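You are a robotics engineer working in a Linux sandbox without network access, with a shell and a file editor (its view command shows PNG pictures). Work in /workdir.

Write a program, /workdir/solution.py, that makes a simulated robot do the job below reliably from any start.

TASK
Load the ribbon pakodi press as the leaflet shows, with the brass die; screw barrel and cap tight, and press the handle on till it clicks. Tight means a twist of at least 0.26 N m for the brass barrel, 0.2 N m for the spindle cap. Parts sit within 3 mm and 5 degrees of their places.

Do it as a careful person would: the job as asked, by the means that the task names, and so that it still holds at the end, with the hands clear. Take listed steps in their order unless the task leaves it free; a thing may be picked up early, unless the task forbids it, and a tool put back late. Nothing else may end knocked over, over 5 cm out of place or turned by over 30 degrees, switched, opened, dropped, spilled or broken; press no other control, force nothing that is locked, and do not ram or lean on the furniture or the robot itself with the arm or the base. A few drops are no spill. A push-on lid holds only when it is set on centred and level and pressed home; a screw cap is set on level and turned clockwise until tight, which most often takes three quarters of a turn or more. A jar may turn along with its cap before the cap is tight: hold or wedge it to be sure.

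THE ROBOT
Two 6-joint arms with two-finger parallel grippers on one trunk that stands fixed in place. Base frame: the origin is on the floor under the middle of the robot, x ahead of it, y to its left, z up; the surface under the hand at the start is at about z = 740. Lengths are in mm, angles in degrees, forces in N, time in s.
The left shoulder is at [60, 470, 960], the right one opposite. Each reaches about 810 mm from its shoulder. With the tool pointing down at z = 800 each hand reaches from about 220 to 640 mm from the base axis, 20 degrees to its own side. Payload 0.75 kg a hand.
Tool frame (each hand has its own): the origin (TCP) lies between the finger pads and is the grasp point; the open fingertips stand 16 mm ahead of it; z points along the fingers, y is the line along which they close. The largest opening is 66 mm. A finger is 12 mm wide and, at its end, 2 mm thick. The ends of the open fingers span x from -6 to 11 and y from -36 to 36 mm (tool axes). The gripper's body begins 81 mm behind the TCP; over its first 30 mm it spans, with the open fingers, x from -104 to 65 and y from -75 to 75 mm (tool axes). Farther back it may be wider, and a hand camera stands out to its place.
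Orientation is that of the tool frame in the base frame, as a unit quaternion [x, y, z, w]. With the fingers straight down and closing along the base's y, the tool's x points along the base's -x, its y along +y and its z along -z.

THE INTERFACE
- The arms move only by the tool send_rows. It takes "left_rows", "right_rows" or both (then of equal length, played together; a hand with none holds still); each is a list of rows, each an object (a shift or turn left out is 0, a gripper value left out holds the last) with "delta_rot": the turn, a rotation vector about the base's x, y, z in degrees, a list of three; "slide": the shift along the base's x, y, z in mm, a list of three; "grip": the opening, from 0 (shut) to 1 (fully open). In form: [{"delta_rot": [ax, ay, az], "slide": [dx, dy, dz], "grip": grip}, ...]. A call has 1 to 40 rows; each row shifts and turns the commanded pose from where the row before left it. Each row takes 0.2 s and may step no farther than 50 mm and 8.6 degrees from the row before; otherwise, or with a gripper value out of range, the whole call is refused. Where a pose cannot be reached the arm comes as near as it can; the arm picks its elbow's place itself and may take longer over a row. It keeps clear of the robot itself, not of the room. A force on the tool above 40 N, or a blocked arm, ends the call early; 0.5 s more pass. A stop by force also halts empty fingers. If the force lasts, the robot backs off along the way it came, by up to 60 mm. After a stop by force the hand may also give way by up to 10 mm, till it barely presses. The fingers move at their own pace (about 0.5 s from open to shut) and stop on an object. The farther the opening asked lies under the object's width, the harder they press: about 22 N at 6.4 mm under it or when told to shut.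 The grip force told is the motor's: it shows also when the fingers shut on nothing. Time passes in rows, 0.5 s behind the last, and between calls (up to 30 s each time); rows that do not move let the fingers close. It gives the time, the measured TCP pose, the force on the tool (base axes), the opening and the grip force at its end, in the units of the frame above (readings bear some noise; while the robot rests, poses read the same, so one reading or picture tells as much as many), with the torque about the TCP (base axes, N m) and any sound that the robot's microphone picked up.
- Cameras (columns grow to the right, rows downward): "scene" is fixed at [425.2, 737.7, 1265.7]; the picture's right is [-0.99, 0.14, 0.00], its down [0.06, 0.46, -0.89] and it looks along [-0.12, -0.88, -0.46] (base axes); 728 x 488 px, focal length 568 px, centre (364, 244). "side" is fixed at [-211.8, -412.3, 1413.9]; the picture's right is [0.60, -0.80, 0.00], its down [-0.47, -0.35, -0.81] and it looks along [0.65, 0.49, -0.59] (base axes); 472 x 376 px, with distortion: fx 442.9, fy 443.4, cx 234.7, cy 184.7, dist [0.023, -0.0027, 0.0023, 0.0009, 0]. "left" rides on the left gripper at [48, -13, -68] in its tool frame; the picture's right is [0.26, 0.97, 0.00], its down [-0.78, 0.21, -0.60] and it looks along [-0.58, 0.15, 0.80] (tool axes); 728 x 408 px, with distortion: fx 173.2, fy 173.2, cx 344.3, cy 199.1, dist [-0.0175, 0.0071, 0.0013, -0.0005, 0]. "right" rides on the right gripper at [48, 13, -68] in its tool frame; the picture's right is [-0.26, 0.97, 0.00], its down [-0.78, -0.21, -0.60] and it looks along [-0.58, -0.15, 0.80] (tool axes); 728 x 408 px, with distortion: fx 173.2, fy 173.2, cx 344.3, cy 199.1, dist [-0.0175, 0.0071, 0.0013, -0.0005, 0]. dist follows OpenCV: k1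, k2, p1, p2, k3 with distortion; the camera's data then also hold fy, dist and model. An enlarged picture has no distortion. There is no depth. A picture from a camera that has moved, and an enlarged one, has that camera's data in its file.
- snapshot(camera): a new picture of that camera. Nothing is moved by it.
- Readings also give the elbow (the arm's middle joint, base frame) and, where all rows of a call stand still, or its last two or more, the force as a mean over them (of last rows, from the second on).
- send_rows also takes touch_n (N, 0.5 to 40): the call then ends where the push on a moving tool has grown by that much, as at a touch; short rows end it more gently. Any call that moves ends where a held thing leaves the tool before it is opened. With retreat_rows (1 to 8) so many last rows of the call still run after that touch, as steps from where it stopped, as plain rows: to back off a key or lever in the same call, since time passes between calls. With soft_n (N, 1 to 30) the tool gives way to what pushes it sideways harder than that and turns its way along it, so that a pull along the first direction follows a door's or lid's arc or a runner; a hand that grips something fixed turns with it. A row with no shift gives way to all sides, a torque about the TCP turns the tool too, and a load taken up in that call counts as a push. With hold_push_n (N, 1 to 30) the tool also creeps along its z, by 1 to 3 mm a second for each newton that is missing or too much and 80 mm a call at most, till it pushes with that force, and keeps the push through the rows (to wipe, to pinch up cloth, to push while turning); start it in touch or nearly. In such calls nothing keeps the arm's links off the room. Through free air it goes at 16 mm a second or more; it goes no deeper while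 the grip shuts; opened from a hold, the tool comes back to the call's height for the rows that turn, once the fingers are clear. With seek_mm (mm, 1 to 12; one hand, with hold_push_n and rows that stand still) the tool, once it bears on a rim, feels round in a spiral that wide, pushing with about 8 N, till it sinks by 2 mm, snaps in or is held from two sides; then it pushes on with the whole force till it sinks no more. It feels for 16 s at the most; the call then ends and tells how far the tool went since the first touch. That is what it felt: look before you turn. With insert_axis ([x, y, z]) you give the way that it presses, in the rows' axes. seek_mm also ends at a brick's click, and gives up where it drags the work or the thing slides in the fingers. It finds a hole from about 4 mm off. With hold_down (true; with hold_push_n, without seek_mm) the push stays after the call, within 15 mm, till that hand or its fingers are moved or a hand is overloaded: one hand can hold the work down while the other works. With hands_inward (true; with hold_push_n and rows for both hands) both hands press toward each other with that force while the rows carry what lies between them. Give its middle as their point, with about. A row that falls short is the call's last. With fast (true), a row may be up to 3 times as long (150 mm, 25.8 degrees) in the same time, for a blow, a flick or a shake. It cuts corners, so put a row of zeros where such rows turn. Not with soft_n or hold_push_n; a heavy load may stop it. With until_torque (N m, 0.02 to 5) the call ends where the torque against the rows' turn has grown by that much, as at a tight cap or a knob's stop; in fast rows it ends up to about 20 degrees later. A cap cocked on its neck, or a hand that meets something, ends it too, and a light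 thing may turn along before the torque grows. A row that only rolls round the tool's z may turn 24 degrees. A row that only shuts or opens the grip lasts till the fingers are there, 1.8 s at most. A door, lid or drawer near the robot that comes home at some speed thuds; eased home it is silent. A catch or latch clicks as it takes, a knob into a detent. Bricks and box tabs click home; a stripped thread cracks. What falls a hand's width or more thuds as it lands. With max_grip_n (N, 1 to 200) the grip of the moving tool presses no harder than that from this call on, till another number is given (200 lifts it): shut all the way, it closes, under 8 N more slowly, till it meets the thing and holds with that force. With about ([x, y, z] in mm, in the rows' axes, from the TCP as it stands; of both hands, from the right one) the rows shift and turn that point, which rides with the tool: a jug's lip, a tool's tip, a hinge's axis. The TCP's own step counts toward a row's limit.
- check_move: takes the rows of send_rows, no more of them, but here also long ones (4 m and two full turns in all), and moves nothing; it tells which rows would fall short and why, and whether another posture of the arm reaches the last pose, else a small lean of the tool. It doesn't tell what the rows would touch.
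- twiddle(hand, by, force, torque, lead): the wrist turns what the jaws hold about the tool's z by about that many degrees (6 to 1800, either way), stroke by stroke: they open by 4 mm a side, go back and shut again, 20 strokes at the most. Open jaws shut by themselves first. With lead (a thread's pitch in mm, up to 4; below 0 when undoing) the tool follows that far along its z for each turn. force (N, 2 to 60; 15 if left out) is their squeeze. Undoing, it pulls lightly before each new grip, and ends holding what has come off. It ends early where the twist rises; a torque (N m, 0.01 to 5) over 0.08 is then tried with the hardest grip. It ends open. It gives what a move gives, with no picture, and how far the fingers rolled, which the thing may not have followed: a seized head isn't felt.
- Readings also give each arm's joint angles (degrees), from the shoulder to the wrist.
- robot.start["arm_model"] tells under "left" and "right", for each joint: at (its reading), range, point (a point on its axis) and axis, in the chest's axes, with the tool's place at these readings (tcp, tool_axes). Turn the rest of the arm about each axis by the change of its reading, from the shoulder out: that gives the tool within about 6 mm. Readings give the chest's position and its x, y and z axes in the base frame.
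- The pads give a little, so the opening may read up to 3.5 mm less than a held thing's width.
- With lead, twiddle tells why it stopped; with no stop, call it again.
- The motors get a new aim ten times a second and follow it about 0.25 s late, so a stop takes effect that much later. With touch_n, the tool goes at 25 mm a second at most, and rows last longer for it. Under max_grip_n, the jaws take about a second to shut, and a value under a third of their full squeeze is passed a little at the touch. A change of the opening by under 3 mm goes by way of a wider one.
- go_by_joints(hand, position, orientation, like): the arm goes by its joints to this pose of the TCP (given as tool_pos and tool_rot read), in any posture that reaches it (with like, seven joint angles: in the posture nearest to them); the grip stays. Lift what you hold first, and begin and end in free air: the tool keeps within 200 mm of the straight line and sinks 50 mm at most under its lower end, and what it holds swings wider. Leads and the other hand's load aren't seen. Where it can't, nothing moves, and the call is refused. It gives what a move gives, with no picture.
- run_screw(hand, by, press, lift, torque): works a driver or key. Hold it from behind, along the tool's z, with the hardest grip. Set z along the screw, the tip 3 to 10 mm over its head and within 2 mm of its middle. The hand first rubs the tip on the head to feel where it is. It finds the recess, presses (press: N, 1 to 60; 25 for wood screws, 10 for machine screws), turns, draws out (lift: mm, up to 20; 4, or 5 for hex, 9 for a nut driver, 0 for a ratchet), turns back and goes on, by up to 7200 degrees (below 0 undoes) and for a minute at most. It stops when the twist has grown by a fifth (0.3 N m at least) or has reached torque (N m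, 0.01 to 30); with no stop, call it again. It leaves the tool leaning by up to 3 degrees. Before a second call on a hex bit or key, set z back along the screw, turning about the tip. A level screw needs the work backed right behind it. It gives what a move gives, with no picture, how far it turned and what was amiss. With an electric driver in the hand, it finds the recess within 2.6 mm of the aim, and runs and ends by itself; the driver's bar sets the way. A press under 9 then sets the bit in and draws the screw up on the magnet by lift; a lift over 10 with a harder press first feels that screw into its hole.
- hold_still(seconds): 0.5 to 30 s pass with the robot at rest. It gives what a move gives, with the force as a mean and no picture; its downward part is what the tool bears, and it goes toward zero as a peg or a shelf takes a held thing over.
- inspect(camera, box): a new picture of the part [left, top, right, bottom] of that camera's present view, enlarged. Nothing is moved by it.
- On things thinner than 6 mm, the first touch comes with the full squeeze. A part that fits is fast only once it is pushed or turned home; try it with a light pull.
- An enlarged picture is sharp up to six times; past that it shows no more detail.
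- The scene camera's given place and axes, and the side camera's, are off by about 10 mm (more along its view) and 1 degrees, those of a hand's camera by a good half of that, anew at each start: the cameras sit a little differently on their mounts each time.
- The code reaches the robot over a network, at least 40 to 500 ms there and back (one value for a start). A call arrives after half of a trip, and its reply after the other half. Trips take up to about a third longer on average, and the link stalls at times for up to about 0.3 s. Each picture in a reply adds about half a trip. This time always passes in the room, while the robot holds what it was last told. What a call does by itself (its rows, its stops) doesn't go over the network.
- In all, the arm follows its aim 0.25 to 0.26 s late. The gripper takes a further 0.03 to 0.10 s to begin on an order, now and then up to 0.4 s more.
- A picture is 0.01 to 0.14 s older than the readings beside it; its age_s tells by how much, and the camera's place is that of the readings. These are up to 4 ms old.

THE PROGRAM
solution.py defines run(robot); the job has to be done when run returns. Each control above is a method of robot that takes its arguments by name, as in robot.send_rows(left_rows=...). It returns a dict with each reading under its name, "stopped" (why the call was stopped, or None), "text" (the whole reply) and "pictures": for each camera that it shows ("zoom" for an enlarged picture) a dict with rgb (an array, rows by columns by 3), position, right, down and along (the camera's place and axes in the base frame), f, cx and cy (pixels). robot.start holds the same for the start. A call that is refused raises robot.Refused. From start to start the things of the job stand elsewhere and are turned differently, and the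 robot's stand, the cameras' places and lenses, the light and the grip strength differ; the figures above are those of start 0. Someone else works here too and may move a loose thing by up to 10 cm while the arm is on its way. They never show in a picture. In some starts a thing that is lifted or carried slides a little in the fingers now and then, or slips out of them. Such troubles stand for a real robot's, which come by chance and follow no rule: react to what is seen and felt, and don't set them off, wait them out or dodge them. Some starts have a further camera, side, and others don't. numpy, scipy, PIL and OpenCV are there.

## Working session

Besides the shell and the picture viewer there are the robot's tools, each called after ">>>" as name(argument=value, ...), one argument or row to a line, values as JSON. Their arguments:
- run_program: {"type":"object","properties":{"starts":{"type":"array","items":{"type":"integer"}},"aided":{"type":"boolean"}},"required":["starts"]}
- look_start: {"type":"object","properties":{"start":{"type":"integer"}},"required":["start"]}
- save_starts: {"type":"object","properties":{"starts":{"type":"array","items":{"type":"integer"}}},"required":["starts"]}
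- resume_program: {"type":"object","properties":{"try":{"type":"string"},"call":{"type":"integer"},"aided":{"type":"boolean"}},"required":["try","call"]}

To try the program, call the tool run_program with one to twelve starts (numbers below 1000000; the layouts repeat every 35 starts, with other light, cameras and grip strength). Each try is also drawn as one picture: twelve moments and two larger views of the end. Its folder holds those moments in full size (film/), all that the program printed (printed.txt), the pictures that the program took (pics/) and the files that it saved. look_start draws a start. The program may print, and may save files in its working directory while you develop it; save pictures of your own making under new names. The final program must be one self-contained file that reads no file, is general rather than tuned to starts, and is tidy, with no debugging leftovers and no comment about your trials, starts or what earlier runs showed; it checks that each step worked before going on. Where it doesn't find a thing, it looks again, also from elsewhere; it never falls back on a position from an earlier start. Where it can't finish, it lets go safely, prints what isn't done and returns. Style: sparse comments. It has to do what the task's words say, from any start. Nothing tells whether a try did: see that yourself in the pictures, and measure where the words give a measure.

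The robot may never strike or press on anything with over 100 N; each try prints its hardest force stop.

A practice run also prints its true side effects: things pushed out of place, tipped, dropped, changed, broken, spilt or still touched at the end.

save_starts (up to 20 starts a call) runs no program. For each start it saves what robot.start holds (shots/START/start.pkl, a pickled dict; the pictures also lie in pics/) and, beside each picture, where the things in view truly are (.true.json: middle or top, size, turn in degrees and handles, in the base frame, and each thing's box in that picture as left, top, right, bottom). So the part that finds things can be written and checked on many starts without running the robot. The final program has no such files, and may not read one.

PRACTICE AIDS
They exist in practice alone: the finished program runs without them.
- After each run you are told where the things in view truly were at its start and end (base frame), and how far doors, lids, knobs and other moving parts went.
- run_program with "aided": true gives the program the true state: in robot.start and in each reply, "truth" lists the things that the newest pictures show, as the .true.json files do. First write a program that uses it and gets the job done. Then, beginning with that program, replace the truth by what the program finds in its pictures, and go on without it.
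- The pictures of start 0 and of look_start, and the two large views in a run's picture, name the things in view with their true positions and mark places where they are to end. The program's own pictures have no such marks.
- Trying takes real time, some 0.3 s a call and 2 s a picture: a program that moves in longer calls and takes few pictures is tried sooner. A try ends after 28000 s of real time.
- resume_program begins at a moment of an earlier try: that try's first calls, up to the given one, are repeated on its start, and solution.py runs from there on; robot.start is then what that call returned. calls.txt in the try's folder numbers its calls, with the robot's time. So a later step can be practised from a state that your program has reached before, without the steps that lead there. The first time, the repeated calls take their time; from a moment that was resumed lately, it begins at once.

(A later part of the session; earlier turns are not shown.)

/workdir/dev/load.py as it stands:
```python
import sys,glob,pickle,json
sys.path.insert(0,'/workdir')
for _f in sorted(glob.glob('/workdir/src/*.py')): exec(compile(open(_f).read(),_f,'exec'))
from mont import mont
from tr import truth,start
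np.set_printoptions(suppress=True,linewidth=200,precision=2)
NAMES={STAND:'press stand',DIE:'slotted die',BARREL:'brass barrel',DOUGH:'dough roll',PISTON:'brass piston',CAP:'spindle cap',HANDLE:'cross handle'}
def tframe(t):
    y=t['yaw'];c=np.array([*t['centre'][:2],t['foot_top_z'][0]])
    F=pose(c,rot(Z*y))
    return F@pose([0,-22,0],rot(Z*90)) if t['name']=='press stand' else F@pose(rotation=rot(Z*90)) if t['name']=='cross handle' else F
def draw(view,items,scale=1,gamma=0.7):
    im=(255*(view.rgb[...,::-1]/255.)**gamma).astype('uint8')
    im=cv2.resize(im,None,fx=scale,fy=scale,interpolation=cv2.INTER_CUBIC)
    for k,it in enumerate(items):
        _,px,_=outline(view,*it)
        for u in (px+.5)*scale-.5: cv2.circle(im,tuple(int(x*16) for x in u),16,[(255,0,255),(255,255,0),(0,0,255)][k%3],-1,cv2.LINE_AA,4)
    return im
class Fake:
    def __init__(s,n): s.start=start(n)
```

```bash
cd /workdir; cat dev/lg.sh; cat dev/tap.py; sed -n 667,935p runs/028_start186/log.txt | cut -c1-190 | grep -v " send_rows\| inspect\| snapshot" | tail -120
```

```text
#!/bin/bash
# usage: lg.sh run from to
awk -v a=$2 -v b=$3 '$1>=a && $1<=b' /workdir/runs/$1/log.txt | sed -E "s/\{'max_grip_n': 200\}//; s/ \| stopped.*//" | cut -c1-${4:-170}
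# exec'd after the sources: logs calls and fits
import os,time,pickle
_TR={};_LOG=open('log.txt','a');_FITS=[];_CALLS=[];_N=[0];_T0=time.process_time()
np.set_printoptions(suppress=True,linewidth=220,precision=2)
def log(*a): print(_N[0],*a,file=_LOG,flush=True)
def r1(v,n=1): return ' '.join('%.*f'%(n,x) for x in np.ravel(v))
class Tap:
    def __init__(s,robot): s.r=robot;s.start=robot.start;s.Refused=robot.Refused
    def __getattr__(s,name):
        def call(**k):
            _N[0]+=1
            rep=getattr(s.r,name)(**k)
            _CALLS.append((_N[0],name,k,{a:b for a,b in rep.items() if a!='pictures'}))
            for p in rep.get('pictures',{}).values(): p['n']=_N[0]
            for t in rep.get('truth') or []:
                if norm(np.subtract(_TR.setdefault(t['name'],t)['centre'],t['centre']))>8 and not any(rep.get(h+'_gripper_force',0)>2 for h in HANDS) and t['centre'][2]<800: log('## TRUE',t['name'],t['centre'],t.get('foot_top_z'));_TR[t['name']]=t
            extra=[l for l in rep['text'].split('\n') if not l.startswith(('left_','right_','clock','chest','stops so far','left joints allow','right joints allow'))]
            if name not in('snapshot','inspect') and extra: log('TEXT',rep['stopped'],'|',' / '.join(extra)[:400])
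            return rep
        return call
def _draw(view,items):
    im=(255*(view.rgb[...,::-1]/255.)**.7).astype('uint8').copy()
    for k,it in enumerate(items):
        for u in outline(view,*it)[1]: cv2.circle(im,tuple(int(x*16) for x in u),18,[(255,0,255),(255,255,0)][k],-1,cv2.LINE_AA,4)
    return im
_vi=View.__init__
def _view_init(s,p,f): _vi(s,p,f);s.n=p.get('n',0)
View.__init__=_view_init
_fit=fit
def _nm(shape): return next((p.name for p in (STAND,*ORDER) if p.shape is shape),type(shape).__name__)
def fit(view,shape,guess,spread,tilt,screens=(),**k):
    F,sc=_fit(view,shape,guess,spread,tilt,screens,**k)
    os.makedirs('ov',exist_ok=True)
    im=_draw(view,[(shape,F,screens)]);cv2.putText(im,'%d %s %.2f'%(view.n,_nm(shape),sc),(5,25),0,.9,(0,255,255),2)
    cv2.imwrite('ov/%03d.jpg'%view.n,im,[1,80])
    log('fit',_nm(shape),'%.2f'%sc,'at',r1(F[:3,3]),'d',r1((F-guess)[:3,3]),'tilt',r1(swing(Z,F[:3,2])[:2]),'yaw',r1(heading(F[:3,0])))
    _FITS.append(dict(n=view.n,cam=view.frame,name=_nm(shape),guess=guess,spread=spread,tilt=tilt,F=F,score=sc,screens=[(_nm(a),getattr(a,'width',0),b) for a,b in screens]))
    return F,sc
_send=Arm.send
def _send2(s,rows,**k):
    cmd,goal=s.command,s.goal
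    ok=_send(s,rows,**k);r=s.reply;h=s.hand
    log(h[0],'t%.0f'%r['clock'],'n%d'%len(rows),'p',r1(s.tool[:3,3]),'az',r1(heading(s.tool[:3,1])-90),'err',r1((s.tool-goal)[:3,3]),'/',r1(rotvec(s.tool@inv(goal))),'F',r1(r[h+'_wrist_force'],0),'M',r1(r[h+'_moment'],2),'w',s.width,r[h+'_gripper_force'],k or '')
    return ok
Arm.send=_send2
def dump(**k): pickle.dump(dict(surv=_SURV,fits=_FITS,calls=_CALLS,**k),open('log.pkl','wb'));log('cpu %.0f'%(time.process_time()-_T0))

import copyreg
_P={p.name:p for p in (STAND,*ORDER)}
class _Pk(pickle.Pickler):
    def persistent_id(s,o):
        if isinstance(o,Part): return ('part',o.name)
        if isinstance(o,Tap): return ('robot',)
        if isinstance(o,Arm): return ('arm',o.hand)
        if isinstance(o,(Linkage,Hold)): return (type(o).__name__,o.__dict__)
def ckpt(job): _Pk(open('state_%d.pkl'%_N[0],'wb')).dump((job.__dict__,[a.__dict__ for a in job.arms]))
def restore(robot,f):
    arms={h:Arm.__new__(Arm) for h in HANDS}
    class U(pickle.Unpickler):
        def persistent_load(s,i):
            if i[0] in('Linkage','Hold'):
                o=object.__new__(globals()[i[0]]);o.__dict__.update(i[1]);return o
            return _P[i[1]] if i[0]=='part' else arms[i[1]] if i[0]=='arm' else robot
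    st,ds=U(open(f,'rb')).load();job=Job.__new__(Job);job.__dict__.update(st)
    for d in ds: arms[d['hand']].__dict__.update(d)
    _N[0]=int(f.split('_')[-1][:-4]);return job
def _short(x):
    if isinstance(x,Part): return x.name
    if isinstance(x,Hold): return '<%s lean %.0f side %.0f cam %+.1f az %d w %d cost %.2f>'%(x.arm.hand,x.lean,np.degrees(np.arcsin(x.tool[2,1])),x.tool[2,0],x.azimuth,x.width,x.cost)
    if isinstance(x,(list,tuple,dict)): return '['+' '.join(map(_short,x))+']'
    if isinstance(x,np.ndarray): return '('+(r1(x[:3,3])+' t%.0f y%.0f'%(tilt_of(x),azimuth_of(x)) if x.ndim==2 else r1(x))+')'
    return '%.2f'%x if isinstance(x,float) else str(x)
def _trace(cls,name,after=lambda s:''):
    f=getattr(cls,name,None)
    def g(s,*a,**k):
        if name=='fit_part': ckpt(s)
        try: r=f(s,*a,**k)
        except Trouble as e:
            if not getattr(e,'told',0): log('## TROUBLE in',name,e)
            e.told=1;raise
        log('##',name,_short(a),'->',_short(r),after(s));return r
    if f: setattr(cls,name,g)
for _n in 'fit_part direct_way way_round stroke set_down put_away pick insert screw press_on recover find_on_press'.split(): _trace(Job,_n)
_trace(Job,'survey',lambda s:{p.name[-5:]:r1(F[:3,3],0)+(' t%.0f'%tilt_of(F))*int(tilt_of(F)>1) for p,F in s.places.items()})
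_trace(Job,'calibrate',lambda s:[r1(a.offsets) for a in s.arms])
_trace(Job,'follow_press',lambda s:'yaw %.0f'%heading(s.places[STAND][:3,0]))
_trace(Arm,'find_mount')
_SURV=[]
_identify=identify
def identify(view,part,shape,way,spot,screens,doubt):
    r=_identify(view,part,shape,way,spot,screens,doubt)
    if not _SURV or _SURV[-1]['n']!=view.n: _SURV.append(dict(n=view.n,cam=view.frame,spots={},width=screens[-1][0].width,tool=screens[-1][1],doubt=doubt,res={}))
    _SURV[-1]['res'].setdefault(_nm(shape),[]).extend(r);_SURV[-1]['spots'][tuple(spot)]=1
    for sc,F in sorted(r,key=lambda x:-x[0])[:1]:
        if sc>.3: log('seen',_nm(shape),'%.2f'%sc,r1(apply(F,shape.middle)),'tilt',r1(tilt_of(F)),'yaw',r1(azimuth_of(F)))
    return r
918 fit dough roll 0.64 at 415.1 -89.1 939.0 d -0.0 -0.0 -0.0 tilt -0.1 -0.3 yaw -73.1
919 fit Lathed 0.58 at 414.8 -89.7 739.3 d 0.2 -0.2 -0.4 tilt -0.0 -0.1 yaw 59.6
920 l t1249 n3 p 411.1 -86.5 1016.8 az -49.4 err -0.5 0.2 14.0 / -0.0 -0.1 0.0 F 5 -10 -0 M 0.10 0.13 0.00 w 32.4 4.1 
921 l t1250 n3 p 410.9 -85.7 1013.6 az -49.3 err -0.6 0.9 10.8 / 0.5 0.3 0.1 F -2 3 0 M 0.08 0.09 0.00 w 32.4 3.5 
922 l t1252 n3 p 411.2 -86.4 1010.8 az -49.3 err -0.3 0.2 8.0 / 0.7 0.4 0.2 F -4 7 -1 M 0.11 0.05 0.03 w 32.4 4.0 
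923 l t1253 n2 p 412.1 -88.7 1010.3 az -49.6 err 0.5 -2.0 7.5 / -0.0 -0.0 -0.2 F 2 -4 1 M 0.15 0.01 0.02 w 32.4 3.0 
924 l t1256 n8 p 411.3 -86.9 1002.8 az -49.4 err -0.2 -0.2 13.0 / -0.4 -0.3 0.0 F 7 -13 0 M 0.09 0.10 0.03 w 32.4 4.0 
925 l t1260 n16 p 410.9 -86.8 1001.8 az -49.4 err -0.7 -0.1 12.0 / -0.4 -0.1 0.0 F 6 -13 -0 M 0.13 0.08 0.01 w 32.4 3.8 
926 fit dough roll 0.62 at 413.8 -90.3 924.3 d -0.1 0.0 0.0 tilt -0.4 -0.4 yaw -73.9
927 l t1261 n1 p 410.4 -86.2 1005.5 az -49.4 err -0.4 0.7 3.7 / 0.2 0.2 0.0 F -0 2 -3 M -0.09 -0.08 -0.04 w 32.4 3.8 
928 l t1263 n5 p 410.3 -86.2 1027.4 az -49.4 err -0.2 -0.1 15.9 / -0.1 -0.1 -0.1 F 1 -0 -4 M -0.04 -0.09 -0.04 w 32.4 3.1 
929 fit dough roll 0.61 at 413.0 -89.6 949.9 d -0.0 -0.0 -0.0 tilt -0.3 -0.2 yaw -74.7
930 fit Lathed 0.56 at 414.2 -89.2 738.6 d -0.1 0.5 -0.8 tilt -0.0 -0.0 yaw 59.6
931 l t1265 n2 p 410.1 -86.8 1015.5 az -49.5 err -1.3 -0.9 13.4 / -0.3 -0.2 -0.1 F 8 -13 1 M 0.16 0.11 -0.01 w 32.4 3.2 
932 l t1267 n3 p 412.1 -85.2 1013.3 az -49.4 err 0.7 0.7 11.3 / -0.3 0.1 -0.0 F 3 -6 -1 M -0.08 -0.12 -0.01 w 32.4 3.4 
933 l t1268 n3 p 410.8 -85.5 1011.9 az -49.5 err -0.6 0.4 9.8 / 0.2 -0.1 -0.1 F -4 6 -2 M -0.06 -0.07 -0.02 w 32.4 3.2 
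934 l t1270 n2 p 410.2 -86.0 1009.5 az -49.7 err -1.2 -0.2 7.4 / 0.5 0.1 -0.3 F -5 10 -3 M -0.07 -0.12 0.01 w 32.4 3.2 
935 fit dough roll 0.62 at 412.8 -88.7 932.0 d -0.0 0.0 0.0 tilt 0.1 -0.1 yaw -75.6
936 fit Lathed 0.58 at 414.2 -89.5 739.4 d 0.1 -0.3 0.8 tilt 0.1 -0.1 yaw 59.6
937 l t1272 n2 p 413.3 -87.1 1015.4 az -49.8 err 1.9 -0.1 12.5 / -0.3 0.1 -0.1 F -6 9 -4 M -0.10 -0.10 -0.03 w 32.4 3.2 
938 l t1273 n3 p 411.6 -86.8 1015.4 az -49.7 err 0.2 0.2 12.6 / -0.2 -0.0 0.0 F 7 -13 1 M 0.09 0.13 0.02 w 32.4 3.5 
939 l t1275 n3 p 411.2 -86.4 1015.7 az -49.6 err -0.2 0.6 12.9 / 0.1 -0.3 0.1 F 3 -6 0 M 0.09 0.12 0.02 w 32.4 4.2 
940 l t1276 n3 p 411.2 -87.1 1016.5 az -49.5 err -0.2 -0.1 13.7 / -0.1 -0.3 0.2 F 1 -0 1 M 0.09 0.09 0.06 w 32.4 3.8 
941 fit dough roll 0.63 at 414.2 -89.9 939.1 d 0.0 -0.0 -0.0 tilt 0.0 -0.4 yaw -76.1
942 fit Lathed 0.57 at 415.0 -90.0 739.4 d 1.0 -0.3 0.0 tilt -0.2 -0.1 yaw 59.6
943 l t1279 n3 p 410.7 -86.9 1016.1 az -49.4 err -0.8 -0.2 13.2 / 0.2 0.1 0.1 F 4 -10 -0 M 0.16 0.05 0.04 w 32.4 3.5 
944 l t1280 n3 p 412.0 -87.2 1016.8 az -49.6 err 0.5 -0.5 13.9 / -0.3 -0.0 -0.1 F 3 -6 2 M 0.09 0.11 0.07 w 32.4 3.4 
945 l t1282 n3 p 411.8 -86.7 1016.3 az -49.7 err 0.3 -0.0 13.4 / -0.1 -0.1 -0.2 F 7 -13 1 M 0.10 0.11 0.01 w 32.4 3.8 
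946 l t1283 n3 p 412.0 -86.6 1017.0 az -49.6 err 0.5 0.1 14.2 / -0.2 -0.2 -0.1 F 7 -12 1 M 0.11 0.09 0.02 w 32.4 3.6 
947 fit dough roll 0.64 at 415.3 -89.6 939.6 d 0.0 0.0 0.0 tilt -0.1 -0.7 yaw -76.7
948 fit Lathed 0.57 at 414.7 -89.8 739.0 d 0.2 -0.3 -0.4 tilt -0.1 -0.1 yaw 59.6
949 l t1286 n3 p 411.4 -86.7 1016.4 az -49.4 err 0.4 -0.2 14.0 / -0.1 0.0 0.2 F 6 -12 2 M 0.09 0.12 0.00 w 32.4 4.2 
950 l t1287 n3 p 410.8 -86.3 1015.8 az -49.5 err -0.1 0.2 13.4 / -0.0 0.0 0.1 F 8 -13 1 M 0.10 0.12 -0.03 w 32.4 3.4 
951 l t1288 n3 p 410.7 -86.8 1016.0 az -49.7 err -0.3 -0.3 13.6 / -0.2 -0.1 -0.0 F 1 -1 2 M 0.13 0.04 0.01 w 32.4 3.7 
952 l t1290 n3 p 410.4 -86.8 1016.8 az -50.0 err -0.6 -0.3 14.4 / -0.0 -0.1 -0.4 F 2 -2 2 M 0.13 0.08 0.02 w 32.4 3.4 
953 fit dough roll 0.61 at 413.8 -89.8 939.4 d -0.0 0.0 0.0 tilt -0.2 -0.7 yaw -77.5
954 fit Lathed 0.56 at 415.2 -90.1 739.6 d 0.9 -0.6 0.6 tilt -0.2 -0.2 yaw 59.6
955 l t1293 n3 p 412.0 -85.6 1015.8 az -49.8 err -0.2 1.2 12.7 / 0.0 0.2 0.2 F -1 1 0 M 0.12 0.01 0.02 w 32.4 3.6 
956 l t1294 n3 p 412.0 -85.9 1012.6 az -49.9 err -0.2 0.9 9.5 / 0.4 0.4 0.1 F -4 5 -1 M 0.08 0.05 0.04 w 32.4 3.9 
957 l t1295 n2 p 412.1 -85.9 1011.1 az -49.9 err -0.1 0.8 8.1 / 0.5 0.5 0.2 F -5 9 -2 M -0.04 0.06 -0.01 w 32.4 3.6 
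958 l t1296 n2 p 412.7 -88.6 1011.3 az -50.0 err 0.5 -1.9 8.3 / 0.3 0.0 0.0 F 0 0 1 M 0.06 0.07 0.04 w 32.4 3.6 
959 l t1299 n9 p 412.2 -87.9 1003.0 az -50.1 err 0.0 -1.2 12.9 / -0.3 -0.3 -0.1 F 6 -12 1 M 0.09 0.09 0.02 w 32.4 4.1 
960 l t1303 n16 p 411.9 -87.8 1002.8 az -50.1 err -0.3 -1.0 12.8 / -0.5 -0.1 -0.1 F 6 -12 1 M 0.11 0.02 0.02 w 32.4 3.5 
961 fit dough roll 0.64 at 414.3 -91.2 925.4 d -0.0 -0.0 -0.0 tilt -0.5 -0.0 yaw -78.4
962 l t1305 n1 p 411.9 -87.3 1006.9 az -50.1 err -0.0 0.5 4.1 / 0.2 0.1 0.0 F -2 3 -4 M -0.08 -0.08 0.00 w 32.4 4.1 
963 l t1307 n5 p 412.2 -88.1 1024.8 az -50.1 err 0.4 -0.8 12.6 / -0.3 -0.3 0.0 F -3 7 -4 M -0.09 -0.07 -0.04 w 32.4 3.8 
964 fit dough roll 0.60 at 414.9 -91.8 947.4 d 0.0 -0.0 0.0 tilt -0.6 -0.2 yaw -78.9
965 fit Lathed 0.57 at 414.5 -89.5 738.6 d -0.1 0.1 -1.0 tilt -0.0 -0.1 yaw 59.6
966 l t1309 n3 p 412.4 -87.0 1015.1 az -50.3 err 0.8 -1.4 13.1 / -0.5 -0.4 -0.2 F 7 -13 1 M 0.08 0.12 0.04 w 32.4 4.2 
967 l t1311 n3 p 411.7 -85.1 1016.7 az -50.0 err 0.1 0.5 14.7 / -0.6 -0.3 0.1 F 7 -12 1 M 0.09 0.14 -0.01 w 32.4 3.7 
968 l t1312 n3 p 410.8 -84.1 1013.1 az -50.1 err -0.9 1.5 11.1 / 0.3 0.4 0.0 F -1 3 -0 M 0.10 0.05 -0.02 w 32.4 3.7 
969 l t1314 n3 p 411.9 -84.4 1011.6 az -50.0 err 0.2 1.2 9.6 / 0.5 0.2 0.1 F -4 6 -1 M 0.07 0.13 0.04 w 32.4 3.6 
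970 fit dough roll 0.61 at 414.3 -87.4 934.1 d -0.0 0.0 -0.0 tilt -0.1 -0.0 yaw -79.6
971 fit Lathed 0.57 at 414.7 -89.1 739.3 d 0.4 0.2 0.7 tilt 0.0 -0.1 yaw 59.6
972 l t1316 n2 p 412.1 -87.2 1012.0 az -50.0 err 0.2 -1.1 9.2 / 0.0 0.0 -0.0 F -5 10 -3 M -0.14 -0.04 -0.07 w 32.4 3.9 
973 l t1317 n2 p 412.1 -87.4 1015.7 az -49.9 err 0.1 -1.2 12.8 / -0.4 -0.3 0.0 F 6 -12 0 M 0.11 0.11 0.00 w 32.4 3.9 
974 l t1319 n3 p 412.3 -86.8 1017.3 az -50.1 err 0.3 -0.7 14.5 / -0.4 -0.3 -0.2 F 7 -13 1 M 0.13 0.08 0.05 w 32.4 3.4 
975 l t1320 n3 p 412.2 -85.2 1018.7 az -49.7 err 0.2 0.9 15.9 / 0.0 -0.1 0.2 F 6 -11 1 M 0.10 0.06 0.06 w 32.4 3.8 
976 fit dough roll 0.60 at 414.7 -88.2 941.3 d -0.0 0.0 0.0 tilt -0.1 -0.1 yaw -80.1
977 fit Lathed 0.57 at 414.8 -89.0 739.8 d 0.4 0.1 0.5 tilt 0.0 -0.1 yaw 59.6
978 l t1323 n3 p 410.5 -85.7 1014.2 az -49.9 err -1.3 0.3 11.0 / 0.2 -0.1 -0.2 F -1 3 -1 M -0.01 -0.08 0.00 w 32.4 3.3 
979 l t1324 n3 p 411.7 -85.4 1014.4 az -49.9 err -0.2 0.6 11.2 / 0.3 0.1 -0.2 F -2 4 0 M 0.14 0.04 0.03 w 32.4 3.5 
980 l t1326 n3 p 412.8 -86.6 1015.3 az -49.4 err 0.9 -0.6 12.1 / -0.1 0.1 0.4 F -0 2 0 M 0.08 0.13 0.03 w 32.4 4.1 
981 l t1327 n3 p 411.6 -86.3 1016.7 az -50.0 err -0.3 -0.3 13.5 / -0.1 -0.1 -0.2 F 7 -13 1 M 0.11 0.06 -0.01 w 32.4 4.0 
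982 fit dough roll 0.61 at 414.2 -89.5 939.3 d 0.0 -0.0 -0.0 tilt -0.2 -0.2 yaw -80.9
983 fit Lathed 0.58 at 414.8 -89.7 739.1 d 0.5 -0.6 -0.7 tilt -0.0 -0.1 yaw 59.6
984 l t1330 n3 p 411.4 -86.6 1018.2 az -50.0 err -0.3 -0.2 15.6 / -0.3 -0.0 -0.0 F 5 -11 1 M 0.14 0.05 0.03 w 32.4 3.9 
985 l t1331 n3 p 412.0 -86.3 1018.2 az -50.1 err 0.3 0.1 15.6 / -0.4 -0.0 -0.1 F 4 -7 1 M 0.10 0.08 0.04 w 32.4 4.1 
986 l t1333 n3 p 413.2 -85.4 1020.1 az -49.7 err 1.5 1.1 17.5 / -0.4 -0.2 0.3 F 4 -7 2 M 0.10 0.10 0.02 w 32.4 3.9 
987 l t1334 n3 p 410.7 -86.7 1021.4 az -50.0 err -1.1 -0.3 18.8 / -0.1 -0.4 -0.0 F 2 -2 2 M 0.11 0.14 0.01 w 32.4 4.1 
988 fit dough roll 0.62 at 413.8 -89.9 944.0 d -0.0 0.0 0.0 tilt -0.3 -0.6 yaw -81.4
989 fit Lathed 0.56 at 415.2 -89.9 739.6 d 0.8 -0.3 0.5 tilt -0.1 -0.2 yaw 59.6
990 l t1337 n3 p 410.4 -86.6 1019.5 az -50.1 err -1.0 -0.4 16.5 / -0.0 0.1 -0.1 F 6 -11 0 M 0.13 0.03 0.03 w 32.4 3.5 
991 l t1338 n3 p 412.0 -85.9 1019.1 az -50.0 err 0.6 0.3 16.1 / -0.0 0.3 -0.0 F -2 2 -0 M -0.10 -0.15 -0.01 w 32.4 3.9 
992 l t1340 n3 p 411.6 -85.8 1019.9 az -49.9 err 0.2 0.4 16.9 / 0.2 0.1 0.1 F 1 -2 2 M 0.06 0.11 0.07 w 32.4 3.6 
993 l t1341 n3 p 411.9 -87.0 1016.6 az -49.9 err 0.6 -0.7 13.6 / 0.1 -0.0 0.1 F 1 -2 2 M 0.10 0.10 0.03 w 32.4 3.3 
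994 l t1344 n10 p 410.8 -86.5 999.3 az -50.0 err -0.6 -0.3 9.3 / 0.3 0.2 0.0 F 5 -7 1 M 0.10 0.08 0.04 w 32.4 3.8 
995 l t1348 n16 p 409.9 -87.1 1002.2 az -50.2 err -1.5 -0.9 12.2 / 0.2 0.2 -0.2 F 6 -12 0 M 0.11 0.09 -0.01 w 32.4 4.1 
996 fit dough roll 0.63 at 412.7 -90.0 924.8 d -0.0 0.0 -0.0 tilt 0.0 -0.3 yaw -82.3
997 l t1350 n1 p 409.0 -85.9 1012.8 az -50.2 err -0.9 1.2 10.6 / 0.3 0.4 0.0 F -3 5 -3 M -0.07 -0.07 -0.01 w 32.4 3.7 
998 l t1352 n7 p 408.4 -85.1 1039.0 az -50.0 err -0.6 0.8 20.3 / -0.1 -0.2 0.2 F -4 5 -4 M -0.09 -0.08 -0.02 w 32.4 4.1 
999 fit dough roll 0.62 at 410.8 -87.8 961.5 d 0.0 -0.1 -0.0 tilt 0.2 -0.0 yaw -82.7
1000 fit Lathed 0.59 at 413.9 -89.4 738.4 d -0.6 0.1 -1.2 tilt 0.0 0.0 yaw 59.6
1001 l t1354 n3 p 410.5 -87.2 1016.0 az -50.1 err -1.2 -0.4 14.1 / 0.3 0.1 -0.2 F 1 -1 1 M 0.04 0.11 0.02 w 32.4 4.1 
1002 l t1356 n3 p 412.1 -86.3 1014.5 az -50.0 err 0.4 0.5 12.6 / 0.3 0.1 0.0 F 2 -2 2 M 0.10 0.11 -0.02 w 32.4 4.2 
1003 l t1357 n3 p 412.3 -86.4 1012.0 az -49.9 err 0.6 0.3 10.1 / 0.1 0.2 0.1 F 2 -4 2 M 0.09 0.06 0.03 w 32.4 3.3 
1004 l t1359 n3 p 412.2 -86.7 1012.3 az -50.1 err 0.5 0.0 10.4 / 0.3 0.1 -0.1 F 4 -4 1 M 0.11 0.04 0.02 w 32.4 3.7 
1005 fit dough roll 0.63 at 414.5 -89.0 934.8 d -0.0 0.0 0.0 tilt 0.5 0.1 yaw -83.6
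1006 fit Lathed 0.58 at 415.0 -89.5 739.5 d 0.9 -0.1 1.1 tilt -0.1 -0.2 yaw 59.6
1007 l t1361 n2 p 411.2 -86.1 1010.7 az -50.0 err -1.0 0.9 7.7 / 0.5 0.2 0.1 F -4 7 -2 M -0.12 -0.04 0.00 w 32.4 3.9 
1008 l t1362 n2 p 410.9 -86.5 1010.7 az -50.0 err -1.3 0.5 7.7 / 0.4 0.3 0.1 F -4 7 -2 M 0.13 -0.02 0.06 w 32.4 3.8 
1009 l t1364 n2 p 412.5 -88.1 1010.9 az -50.2 err 0.2 -1.1 7.9 / -0.1 0.2 -0.0 F -1 2 -1 M 0.09 0.09 0.07 w 32.4 3.6 
1010 l t1365 n2 p 413.4 -87.6 1012.3 az -50.1 err 1.2 -0.7 9.3 / -0.3 0.0 0.0 F 4 -9 -1 M 0.09 0.04 0.01 w 32.4 3.9 
1011 fit dough roll 0.64 at 415.7 -90.3 934.8 d 0.0 0.0 0.0 tilt 0.2 0.0 yaw -84.2
1012 fit Lathed 0.57 at 414.8 -89.6 739.0 d 0.3 -0.3 -0.5 tilt -0.0 -0.2 yaw 59.6
1013 l t1367 n2 p 413.4 -87.1 1015.3 az -49.9 err 1.5 -0.2 12.9 / -0.3 -0.1 0.2 F 7 -12 1 M 0.09 0.13 0.01 w 32.4 3.6 
1014 l t1369 n3 p 410.8 -86.5 1015.6 az -50.0 err -1.1 0.4 13.2 / -0.2 -0.1 0.1 F 6 -12 -0 M 0.09 0.06 0.02 w 32.4 3.7 
1015 l t1370 n3 p 411.0 -87.0 1016.2 az -50.0 err -0.9 -0.1 13.8 / -0.4 -0.2 0.0 F 0 -2 2 M 0.14 0.01 0.03 w 32.4 4.0 
1016 l t1372 n3 p 411.6 -85.6 1012.9 az -50.0 err -0.3 1.3 10.5 / 0.2 0.2 0.1 F -2 4 -1 M 0.14 0.05 0.04 w 32.4 3.3 
1017 fit dough roll 0.64 at 413.7 -87.9 935.4 d -0.0 0.0 -0.0 tilt 0.4 0.2 yaw -84.8
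1018 fit Lathed 0.57 at 414.8 -89.5 739.8 d 0.5 0.0 0.8 tilt -0.0 -0.1 yaw 59.6
1019 l t1374 n2 p 412.3 -86.5 1010.1 az -49.9 err -0.1 0.6 6.8 / 0.1 -0.0 0.1 F -6 10 -3 M -0.12 -0.09 -0.01 w 32.4 4.1 
1020 l t1375 n2 p 412.9 -87.5 1010.9 az -50.0 err 0.5 -0.4 7.7 / 0.2 0.1 0.0 F -5 9 -3 M -0.09 -0.07 0.00 w 32.4 3.9 
1021 l t1377 n2 p 412.1 -87.8 1011.8 az -50.4 err -0.3 -0.7 8.5 / 0.2 0.1 -0.4 F -0 0 -4 M 0.02 -0.06 0.00 w 32.4 4.1 
1022 l t1378 n2 p 412.7 -87.8 1012.8 az -50.2 err 0.3 -0.7 9.5 / 0.0 -0.1 -0.2 F 3 -8 -1 M 0.13 0.10 0.05 w 32.4 4.0 
1023 fit dough roll 0.64 at 414.9 -90.1 935.3 d -0.0 0.0 0.0 tilt 0.4 0.2 yaw -85.6
1024 fit Lathed 0.58 at 414.7 -90.0 738.7 d 0.3 -0.5 -1.1 tilt -0.1 -0.2 yaw 59.6
1025 l t1380 n3 p 413.1 -88.0 1015.7 az -50.4 err 1.0 -0.7 13.5 / -0.3 -0.2 -0.2 F 7 -12 0 M 0.14 0.09 0.04 w 32.4 3.5 
1026 l t1382 n3 p 412.3 -86.5 1015.4 az -50.2 err 0.2 0.8 13.2 / -0.2 -0.1 0.0 F 7 -12 1 M 0.09 0.10 0.02 w 32.4 4.4 
1027 l t1383 n3 p 411.4 -87.1 1016.7 az -50.0 err -0.7 0.1 14.5 / -0.3 -0.3 0.1 F 2 -1 2 M 0.10 0.13 0.04 w 32.4 3.4 
1028 l t1385 n3 p 411.1 -86.3 1011.5 az -50.0 err -1.0 0.9 9.3 / 0.4 0.1 0.2 F -4 6 -1 M 0.10 0.02 0.03 w 32.4 4.2 
1029 l t1387 n9 p 412.5 -88.9 1003.3 az -50.2 err 0.4 -1.7 14.2 / -0.2 -0.2 -0.0 F 1 -2 2 M 0.07 0.12 0.05 w 32.4 3.8 
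1030 l t1391 n16 p 413.4 -89.7 1001.2 az -50.2 err 1.3 -2.5 12.0 / -0.1 0.0 -0.0 F 6 -9 -0 M -0.07 -0.05 -0.01 w 32.4 4.1 
1031 fit dough roll 0.66 at 415.4 -92.1 923.7 d -0.0 0.0 0.0 tilt 0.3 0.2 yaw -86.5
1032 l t1393 n1 p 413.5 -89.9 1018.6 az -50.2 err 0.2 -0.2 17.4 / -0.3 -0.2 0.1 F -4 8 -2 M -0.07 -0.07 0.00 w 32.4 3.7 
1033 l t1396 n9 p 413.9 -91.6 1036.6 az -50.5 err 0.4 -1.7 12.1 / -0.1 -0.1 -0.4 F -5 10 -4 M -0.09 0.02 -0.04 w 32.4 3.8 
1033 ## TROUBLE in insert the dough roll does not go in
1034 l t1397 n1 p 414.1 -91.3 1057.6 az -50.4 err 0.1 0.3 21.1 / -0.5 -0.4 0.1 F -6 11 -5 M -0.04 -0.09 0.01 w 32.4 4.1 
1035 l t1402 n23 p 485.9 210.2 896.4 az -100.2 err 1.0 0.0 14.0 / -0.4 0.3 -0.2 F 1 -0 2 M 0.04 0.09 -0.14 w 32.4 4.0 
1036 l t1404 n3 p 484.7 209.7 881.2 az -100.0 err -0.2 -0.6 13.8 / -0.1 0.3 0.0 F 2 -0 2 M 0.03 0.09 -0.14 w 32.4 4.2 
```

```bash
cd /workdir; cat dev/sol_drop.py; for r in runs/02[0-7]_start*; do grep -H "TEXT" $r/log.txt | grep -v "TEXT None" | cut -c1-220; done | head -40
```

```text
# fault injection for practising the recovery: each part is let fall once on its way to the press
exec(open('/workdir/dev/load.py').read()); exec(open('/workdir/dev/tap.py').read())
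_armed=[0];_done=set();_ins=Job.insert;_snd=Arm.send
def _insert(s):
    _armed[0]=s.part not in _done;_done.add(s.part);_ins(s)
def _send3(s,rows,**k):
    if not _armed[0]: return _snd(s,rows,**k)
    _armed[0]=0;n=int(_rng.integers(1,max(2,int(.7*len(rows)))));rows=[dict(r) for r in rows[:n+3]];rows[n]['grip']=min(1,(s.width+14)/66)
    _snd(s,rows);_snd(s,[{'grip':0},{}]);s.command,s.goal,s.lead=s.reading,s.tool,np.zeros(6);s.reply['stopped']='TEST DROP row %d'%n;return False
Job.insert=_insert;Arm.send=_send3
_run=run
def run(robot):
    global _rng
    _rng=np.random.default_rng(int(abs(robot.start['left_tool_pos'][0]*10+robot.start['left_wrist_force'][0]*1000)))
    try: _run(Tap(robot))
    finally: dump()
runs/022_start154/log.txt:551 TEXT stopped in row 2 (right hand): the force on the tool passed its limit at 40 N (the readings are from after the stop); the commanded pose is now the measured one | stopped in row 2 (righ
runs/022_start154/log.txt:577 TEXT stopped in row 22 (right hand): the force on the tool passed its limit at 40 N (the readings are from after the stop); the commanded pose is now the measured one | stopped in row 22 (ri
runs/022_start171/log.txt:804 TEXT stopped in row 7 (right hand): the held thing left the tool; the commanded pose is now the measured one | stopped in row 7 (right hand): the held thing left the tool; the commanded pose
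runs/022_start174/log.txt:193 TEXT stopped in row 6 (left hand): the force on the tool passed its limit at 40 N (the readings are from after the stop); the commanded pose is now the measured one | stopped in row 6 (left 
runs/022_start174/log.txt:195 TEXT stopped in row 6 (left hand): the force on the tool passed its limit at 40 N (the readings are from after the stop); the commanded pose is now the measured one | stopped in row 6 (left 
runs/022_start174/log.txt:199 TEXT stopped in row 5 (left hand): the arm was blocked; the commanded pose is now the measured one | stopped in row 5 (left hand): the arm was blocked; the commanded pose is now the measured
runs/022_start174/log.txt:201 TEXT stopped in row 4 (left hand): the force on the tool passed its limit at 40 N (the readings are from after the stop); the commanded pose is now the measured one | stopped in row 4 (left 
runs/022_start174/log.txt:203 TEXT stopped in row 5 (left hand): the force on the tool passed its limit at 40 N (the readings are from after the stop); the commanded pose is now the measured one | stopped in row 5 (left 
runs/022_start174/log.txt:204 TEXT stopped in row 5 (left hand): the force on the tool passed its limit at 40 N (the readings are from after the stop); the commanded pose is now the measured one | stopped in row 5 (left 
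runs/022_start177/log.txt:141 TEXT stopped in row 7 (left hand): the held thing left the tool; the commanded pose is now the measured one | stopped in row 7 (left hand): the held thing left the tool; the commanded pose i
runs/022_start177/log.txt:238 TEXT stopped in row 7 (left hand): the held thing left the tool; the commanded pose is now the measured one | stopped in row 7 (left hand): the held thing left the tool; the commanded pose i
runs/022_start183/log.txt:483 TEXT stopped in row 7 (right hand): the held thing left the tool; the commanded pose is now the measured one | stopped in row 7 (right hand): the held thing left the tool; the commanded pose
runs/022_start183/log.txt:950 TEXT stopped in row 29 (right hand): the held thing left the tool; the commanded pose is now the measured one | heard: thud / stopped in row 29 (right hand): the held thing left the tool; th
runs/024_start174/log.txt:206 TEXT stopped in row 2 (left hand): the force on the tool passed its limit at 40 N (the readings are from after the stop); the commanded pose is now the measured one | stopped in row 2 (left 
runs/026_start175/log.txt:908 TEXT stopped in row 13 (right hand): the held thing left the tool; the commanded pose is now the measured one | heard: thud / stopped in row 13 (right hand): the held thing left the tool; th
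runs/027_start180/log.txt:359 TEXT stopped in row 33 (left hand): the held thing left the tool; the commanded pose is now the measured one | heard: thud / stopped in row 33 (left hand): the held thing left the tool; the grep: runs/021_start155/log.txt: No such file or directory
```

```bash
cd /workdir; grep -h "out of reach" runs/*/log.txt | cut -c1-420 | head -5; echo; grep "##" runs/028_start187/log.txt | cut -c1-230
```

```text
234 TEXT None | left hand out of reach, approached as far as the arm can: row 1 (row 1: the arm is stretched; short by 8.0 mm and 0.0 degrees) / left joints allow a turn about the tool's z of: [110.0, -230.0]
194 TEXT None | right hand out of reach, approached as far as the arm can: row 10 (row 10: joint 5 at its end (1 is at the shoulder); short by 4.0 mm and 6.0 degrees)
197 TEXT None | right hand out of reach, approached as far as the arm can: row 1 (row 1: joint 5 at its end (1 is at the shoulder); short by 4.0 mm and 2.0 degrees)
197 ## TROUBLE in screw the right arm was stopped: out of reach
680 TEXT None | right hand out of reach, approached as far as the arm can: row 3 (row 3: joint 2 at its end (1 is at the shoulder); short by 5.0 mm and 0.0 degrees)

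12 ## find_mount [] -> 0.77 
18 ## find_mount [] -> 0.68 
69 ## survey [[stand] 12] -> [stand] {'stand': '505 -82 760'}
106 ## calibrate [] -> None ['-0.0 0.1 0.1 0.4 1.2 2.4', '1.5 0.1 0.2 -3.4 0.8 1.2']
163 ## survey [[brass die barrel dough roll piston spindle cap handle]] -> [dough roll handle spindle cap brass die barrel piston] {'stand': '487 -63 740', ' roll': '486 105 740', 'andle': '367 -277 740', 'e cap': '483 -235 739', 
163 ## direct_way [brass die] -> <left lean 40 side 0 cam -0.6 az -109 w 49 cost 0.12> 
178 ## pick [<left lean 40 side 0 cam -0.6 az -109 w 49 cost 0.12>] -> None 
179 ## TRUE slotted die [438.0, 154.0, 742.0] [740.0, 744.0]
180 ## TROUBLE in insert the left arm was stopped: TEST DROP row 11
225 ## survey [[stand] 2.00] -> [stand] {'stand': '486 -66 736', ' roll': '486 105 740', 'andle': '367 -277 740', 'e cap': '483 -235 739', 's die': '363 218 766', 'arrel': '622 401 731', 'iston': '628 -227 741'}
285 ## survey [[brass die barrel dough roll piston spindle cap handle]] -> [brass die dough roll handle spindle cap piston barrel] {'stand': '486 -66 736', ' roll': '484 107 738', 'andle': '367 -279 738', 'e cap': '483 -237 738', 
285 ## recover [] -> None 
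285 ## direct_way [brass die] -> <left lean 30 side 0 cam -0.5 az -75 w 49 cost 1.36> 
285 ## way_round [brass die] -> [<left lean 0 side -0 cam -0.0 az 0 w 49 cost inf> (340.2 -5.4 746.2 t15 y-60)] 
334 ## survey [[stand] 2.00] -> [stand] {'stand': '487 -66 737', ' roll': '484 107 738', 'andle': '367 -279 738', 'e cap': '483 -237 738', 's die': '428 153 736', 'arrel': '620 402 731', 'iston': '629 -225 741'}
396 ## survey [[brass die barrel dough roll piston spindle cap handle]] -> [dough roll brass die handle spindle cap barrel piston] {'stand': '487 -66 737', ' roll': '485 108 738', 'andle': '366 -280 738', 'e cap': '482 -237 738', 
396 ## recover [] -> None 
396 ## direct_way [brass die] -> <left lean 30 side 0 cam -0.5 az -75 w 49 cost 1.41> 
396 ## way_round [brass die] -> [<left lean 0 side 0 cam -0.0 az 0 w 49 cost inf> (340.2 -5.4 746.2 t15 y-60)] 
443 ## survey [[stand] 2.00] -> [stand] {'stand': '486 -67 735', ' roll': '485 108 738', 'andle': '366 -280 738', 'e cap': '482 -237 738', 's die': '429 154 736', 'arrel': '623 401 731', 'iston': '632 -229 742'}
505 ## survey [[brass die barrel dough roll piston spindle cap handle]] -> [dough roll brass die handle spindle cap piston barrel] {'stand': '486 -67 735', ' roll': '483 107 738', 'andle': '365 -279 738', 'e cap': '481 -237 738', 
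505 ## recover [] -> None 
505 ## direct_way [brass die] -> <left lean 30 side 0 cam -0.5 az -75 w 49 cost 1.49> 
505 ## way_round [brass die] -> [<left lean 0 side 0 cam -0.0 az 0 w 49 cost inf> (340.2 -0.4 746.2 t15 y-60)] 
552 ## survey [[stand] 2.00] -> [stand] {'stand': '486 -66 736', ' roll': '483 107 738', 'andle': '365 -279 738', 'e cap': '481 -237 738', 's die': '427 153 736', 'arrel': '622 402 731', 'iston': '630 -226 741'}
612 ## survey [[brass die barrel dough roll piston spindle cap handle]] -> [brass die dough roll spindle cap handle piston barrel] {'stand': '486 -66 736', ' roll': '486 105 740', 'andle': '365 -279 737', 'e cap': '481 -237 737', 
612 ## recover [] -> None 
612 ## direct_way [brass die] -> <left lean 30 side 0 cam -0.5 az -75 w 49 cost 1.18> 
612 ## way_round [brass die] -> [<left lean 0 side -0 cam -0.0 az 0 w 49 cost inf> (340.2 -5.4 746.2 t15 y-60)] 
666 ## survey [[stand] 2.00] -> [stand] {'stand': '487 -66 736', ' roll': '486 105 740', 'andle': '365 -279 737', 'e cap': '481 -237 737', 's die': '431 151 737', 'arrel': '621 402 731', 'iston': '630 -227 741'}
728 ## survey [[brass die barrel dough roll piston spindle cap handle]] -> [dough roll brass die handle spindle cap piston barrel] {'stand': '487 -66 736', ' roll': '482 107 738', 'andle': '366 -280 739', 'e cap': '482 -238 738', 
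728 ## recover [] -> None 
728 ## direct_way [brass die] -> <left lean 30 side 0 cam -0.5 az -100 w 49 cost 0.96> 
728 ## way_round [brass die] -> [<left lean 0 side 0 cam -0.0 az 0 w 49 cost inf> (340.2 -5.4 746.2 t15 y-60)] 
728 ## TROUBLE in fit_part the brass die could not be fitted
```

```bash
cd /workdir; for s in 181 192 194; do echo == $s; grep -B3 "TROUBLE" runs/028_start$s/log.txt | grep -v "^--" | cut -c1-150 | grep -B3 -v "TEST DROP\|^[0-9]* [lr] \|fit \|TEXT\|TRUE\|## pick"; done
```

```text
== 181
1736 fit spindle cap 0.46 at 493.3 -7.8 917.8 d -1.7 -0.7 0.4 tilt -1.6 2.9 yaw -75.3
1737 r t1979 n1 p 486.6 -10.2 953.4 az 19.6 err 0.0 -0.2 0.5 / -0.4 -0.0 -0.1 F -0 -2 -4 M 0.04 -0.02 0.12 w 57.7 19.4 
1738 r t1981 n6 p 488.6 -8.4 972.1 az 19.3 err 2.0 1.7 6.1 / 0.1 -0.2 -0.3 F 2 1 -6 M 0.07 -0.03 0.11 w 57.7 20.0 
1738 ## TROUBLE in insert the spindle cap does not go in
1877 ## pick [<right lean 35 side 0 cam -0.6 az -10 w 58 cost 0.23>] -> None 
1878 TEXT stopped in row 7 (right hand): the held thing left the tool; the commanded pose is now the measured one | stopped in row 7 (right hand): the
1878 r t2145 n24 p 304.6 -77.8 963.9 az -10.4 err -184.2 -72.1 -81.7 / 0.3 0.3 -55.4 F -0 1 1 M -0.05 0.06 -0.09 w 0.0 13.7 
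1878 ## TROUBLE in insert the right arm was stopped: stopped in row 7 (right hand): the held thing left the tool; the commanded pose is now the measur
1997 r t2281 n1 p 494.3 -7.4 943.3 az 45.0 err 0.9 0.8 2.6 / -0.0 -0.3 0.0 F -4 -5 -3 M 0.10 -0.04 -0.02 w 58.7 20.0 
1998 r t2283 n7 p 495.6 -5.7 954.0 az 45.2 err 1.3 1.7 -1.9 / -0.6 -0.0 0.2 F 1 2 -6 M 0.06 -0.08 0.01 w 58.7 19.9 
1999 fit spindle cap 0.45 at 497.1 -4.5 931.8 d -0.2 -0.2 0.0 tilt -6.7 6.2 yaw -103.7
1999 ## TROUBLE in insert the spindle cap has turned in the fingers
== 192
629 fit barrel 0.52 at 368.2 -46.8 840.7 d -0.1 -0.0 0.0 tilt -0.7 -0.1 yaw 72.1
630 l t593 n1 p 362.1 -43.0 930.0 az -12.8 err 0.2 1.5 -0.2 / 0.5 0.0 -0.1 F -0 2 -6 M -0.09 -0.05 -0.09 w 54.1 32.7 
631 l t594 n5 p 362.0 -42.7 944.8 az -12.7 err -0.1 0.2 4.8 / -0.1 -0.1 0.0 F 0 -1 -7 M -0.08 -0.02 -0.10 w 54.1 32.4 
631 ## TROUBLE in insert the barrel does not go in
--
1600 fit dough roll 0.53 at 373.5 -32.6 918.9 d -0.1 0.0 -0.0 tilt -0.1 -0.3 yaw 156.5
1601 l t1585 n1 p 370.1 -29.9 994.7 az -18.9 err 0.0 1.8 1.2 / 0.5 0.2 0.1 F -0 3 -4 M -0.08 -0.05 -0.06 w 32.5 3.8 
1602 l t1587 n5 p 370.1 -29.7 1010.2 az -18.9 err 0.0 0.2 5.0 / -0.2 -0.2 0.0 F 1 -1 -5 M -0.08 -0.12 -0.11 w 32.5 3.3 
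1602 ## TROUBLE in insert the dough roll does not go in
--
1935 r t1924 n4 p 512.9 -60.1 784.6 az 79.9 err 0.6 -0.2 15.5 / 0.0 -0.2 -0.1 F 3 2 -0 M -0.05 0.08 0.17 w 23.0 0.0 
1936 r t1925 n3 p 512.8 -60.4 784.2 az 79.9 err 0.5 -0.6 15.1 / -0.0 -0.1 -0.1 F -3 -1 -0 M 0.00 -0.07 -0.07 w 23.0 0.0 
1937 r t1927 n2 p 512.4 -60.3 784.3 az 79.8 err -0.4 0.1 0.1 / -0.2 0.1 -0.1 F -1 0 1 M 0.03 0.12 0.07 w 0.0 25.6 {'max_grip_n': 200}
1937 ## TROUBLE in pick the fingers missed the piston
2062 r t2055 n4 p 509.5 -62.8 778.2 az 79.9 err -2.4 -2.4 9.3 / -0.5 0.6 0.1 F 4 2 -0 M -0.04 0.08 0.14 w 23.0 0.1 
2063 r t2056 n3 p 513.3 -58.9 784.1 az 80.0 err 1.4 1.6 15.2 / -0.0 -0.1 0.1 F -6 -4 1 M -0.12 -0.14 -0.06 w 23.0 0.0 
2064 r t2057 n2 p 513.3 -58.9 784.1 az 80.0 err 0.0 0.0 0.0 / -0.0 -0.1 0.1 F -4 -2 1 M 0.00 0.06 -0.03 w 0.0 26.2 {'max_grip_n': 200}
2064 ## TROUBLE in pick the fingers missed the piston
2191 r t2190 n7 p 510.9 -60.0 844.8 az 79.8 err 0.9 1.5 14.2 / -0.1 0.2 -0.0 F 1 1 -3 M -0.05 -0.14 -0.08 w 0.0 25.4 
2192 fit piston 0.01 at 511.6 -54.4 804.8 d -0.2 0.6 1.2 tilt 0.1 -0.4 yaw 0.3
2194 fit piston 0.07 at 510.7 -82.4 820.6 d -0.3 0.2 -0.2 tilt -66.2 -1.8 yaw 4.0
2194 ## TROUBLE in pick the piston is not seen in the hand
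--
2712 ## pick [<right lean 21 side 15 cam -0.2 az -37 w 13 cost 0.70>] -> None 
2714 TEXT stopped in row 13 (right hand): the held thing left the tool; the commanded pose is now the measured one | heard: thud / stopped in row 13 (
2714 r t2801 n54 p 381.8 -320.2 892.9 az -239.7 err -1.3 -0.3 56.6 / -0.9 1.4 0.4 F -0 1 -5 M 0.08 -0.13 -0.04 w 0.0 25.4 
2714 ## TROUBLE in set_down the right arm was stopped: stopped in row 13 (right hand): the held thing left the tool; the commanded pose is now the mea
2841 r t2939 n1 p 374.3 -30.7 1037.2 az 10.3 err 0.3 0.0 -0.2 / -0.2 -0.0 0.2 F -2 -3 -2 M 0.00 -0.01 0.02 w 22.8 33.6 
2842 r t2940 n5 p 376.0 -30.5 1048.6 az 10.5 err 1.7 0.2 0.1 / 0.2 -0.2 0.2 F -0 1 -4 M 0.11 -0.10 0.09 w 22.8 32.7 
2843 fit handle 0.57 at 375.6 -30.6 1023.5 d -0.1 0.0 0.1 tilt -4.0 16.6 yaw 112.1
2843 ## TROUBLE in insert the handle has turned in the fingers
== 194
863 r t978 n2 p 218.9 -314.5 856.3 az -0.0 err 0.6 0.6 -0.3 / -0.1 -0.1 0.0 F 0 1 2 M -0.13 0.12 0.05 w 60.2 0.1 
864 fit dough roll 0.22 at 207.5 -334.9 741.6 d -5.8 -2.7 -1.4 tilt -7.4 -1.2 yaw -0.0
866 fit dough roll 0.35 at 198.4 -340.3 730.0 d 0.1 0.1 -0.8 tilt 7.5 4.0 yaw 0.6
866 ## TROUBLE in pick the dough roll is not where it was
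--
1742 r t2037 n1 p 392.4 32.2 1025.7 az 41.0 err -1.0 -0.9 -7.3 / -1.1 0.5 0.2 F -2 -4 -5 M 0.12 -0.08 0.13 w 23.0 26.2 
1743 r t2038 n3 p 393.3 31.5 1040.3 az 40.9 err 0.9 -0.7 2.6 / -0.1 -0.2 -0.2 F 0 0 -4 M 0.11 -0.10 0.07 w 23.0 26.1 
1744 fit handle 0.56 at 396.3 33.7 1018.4 d -0.0 -0.0 -0.0 tilt -3.7 3.5 yaw -36.0
1744 ## TROUBLE in insert the handle has turned in the fingers
```

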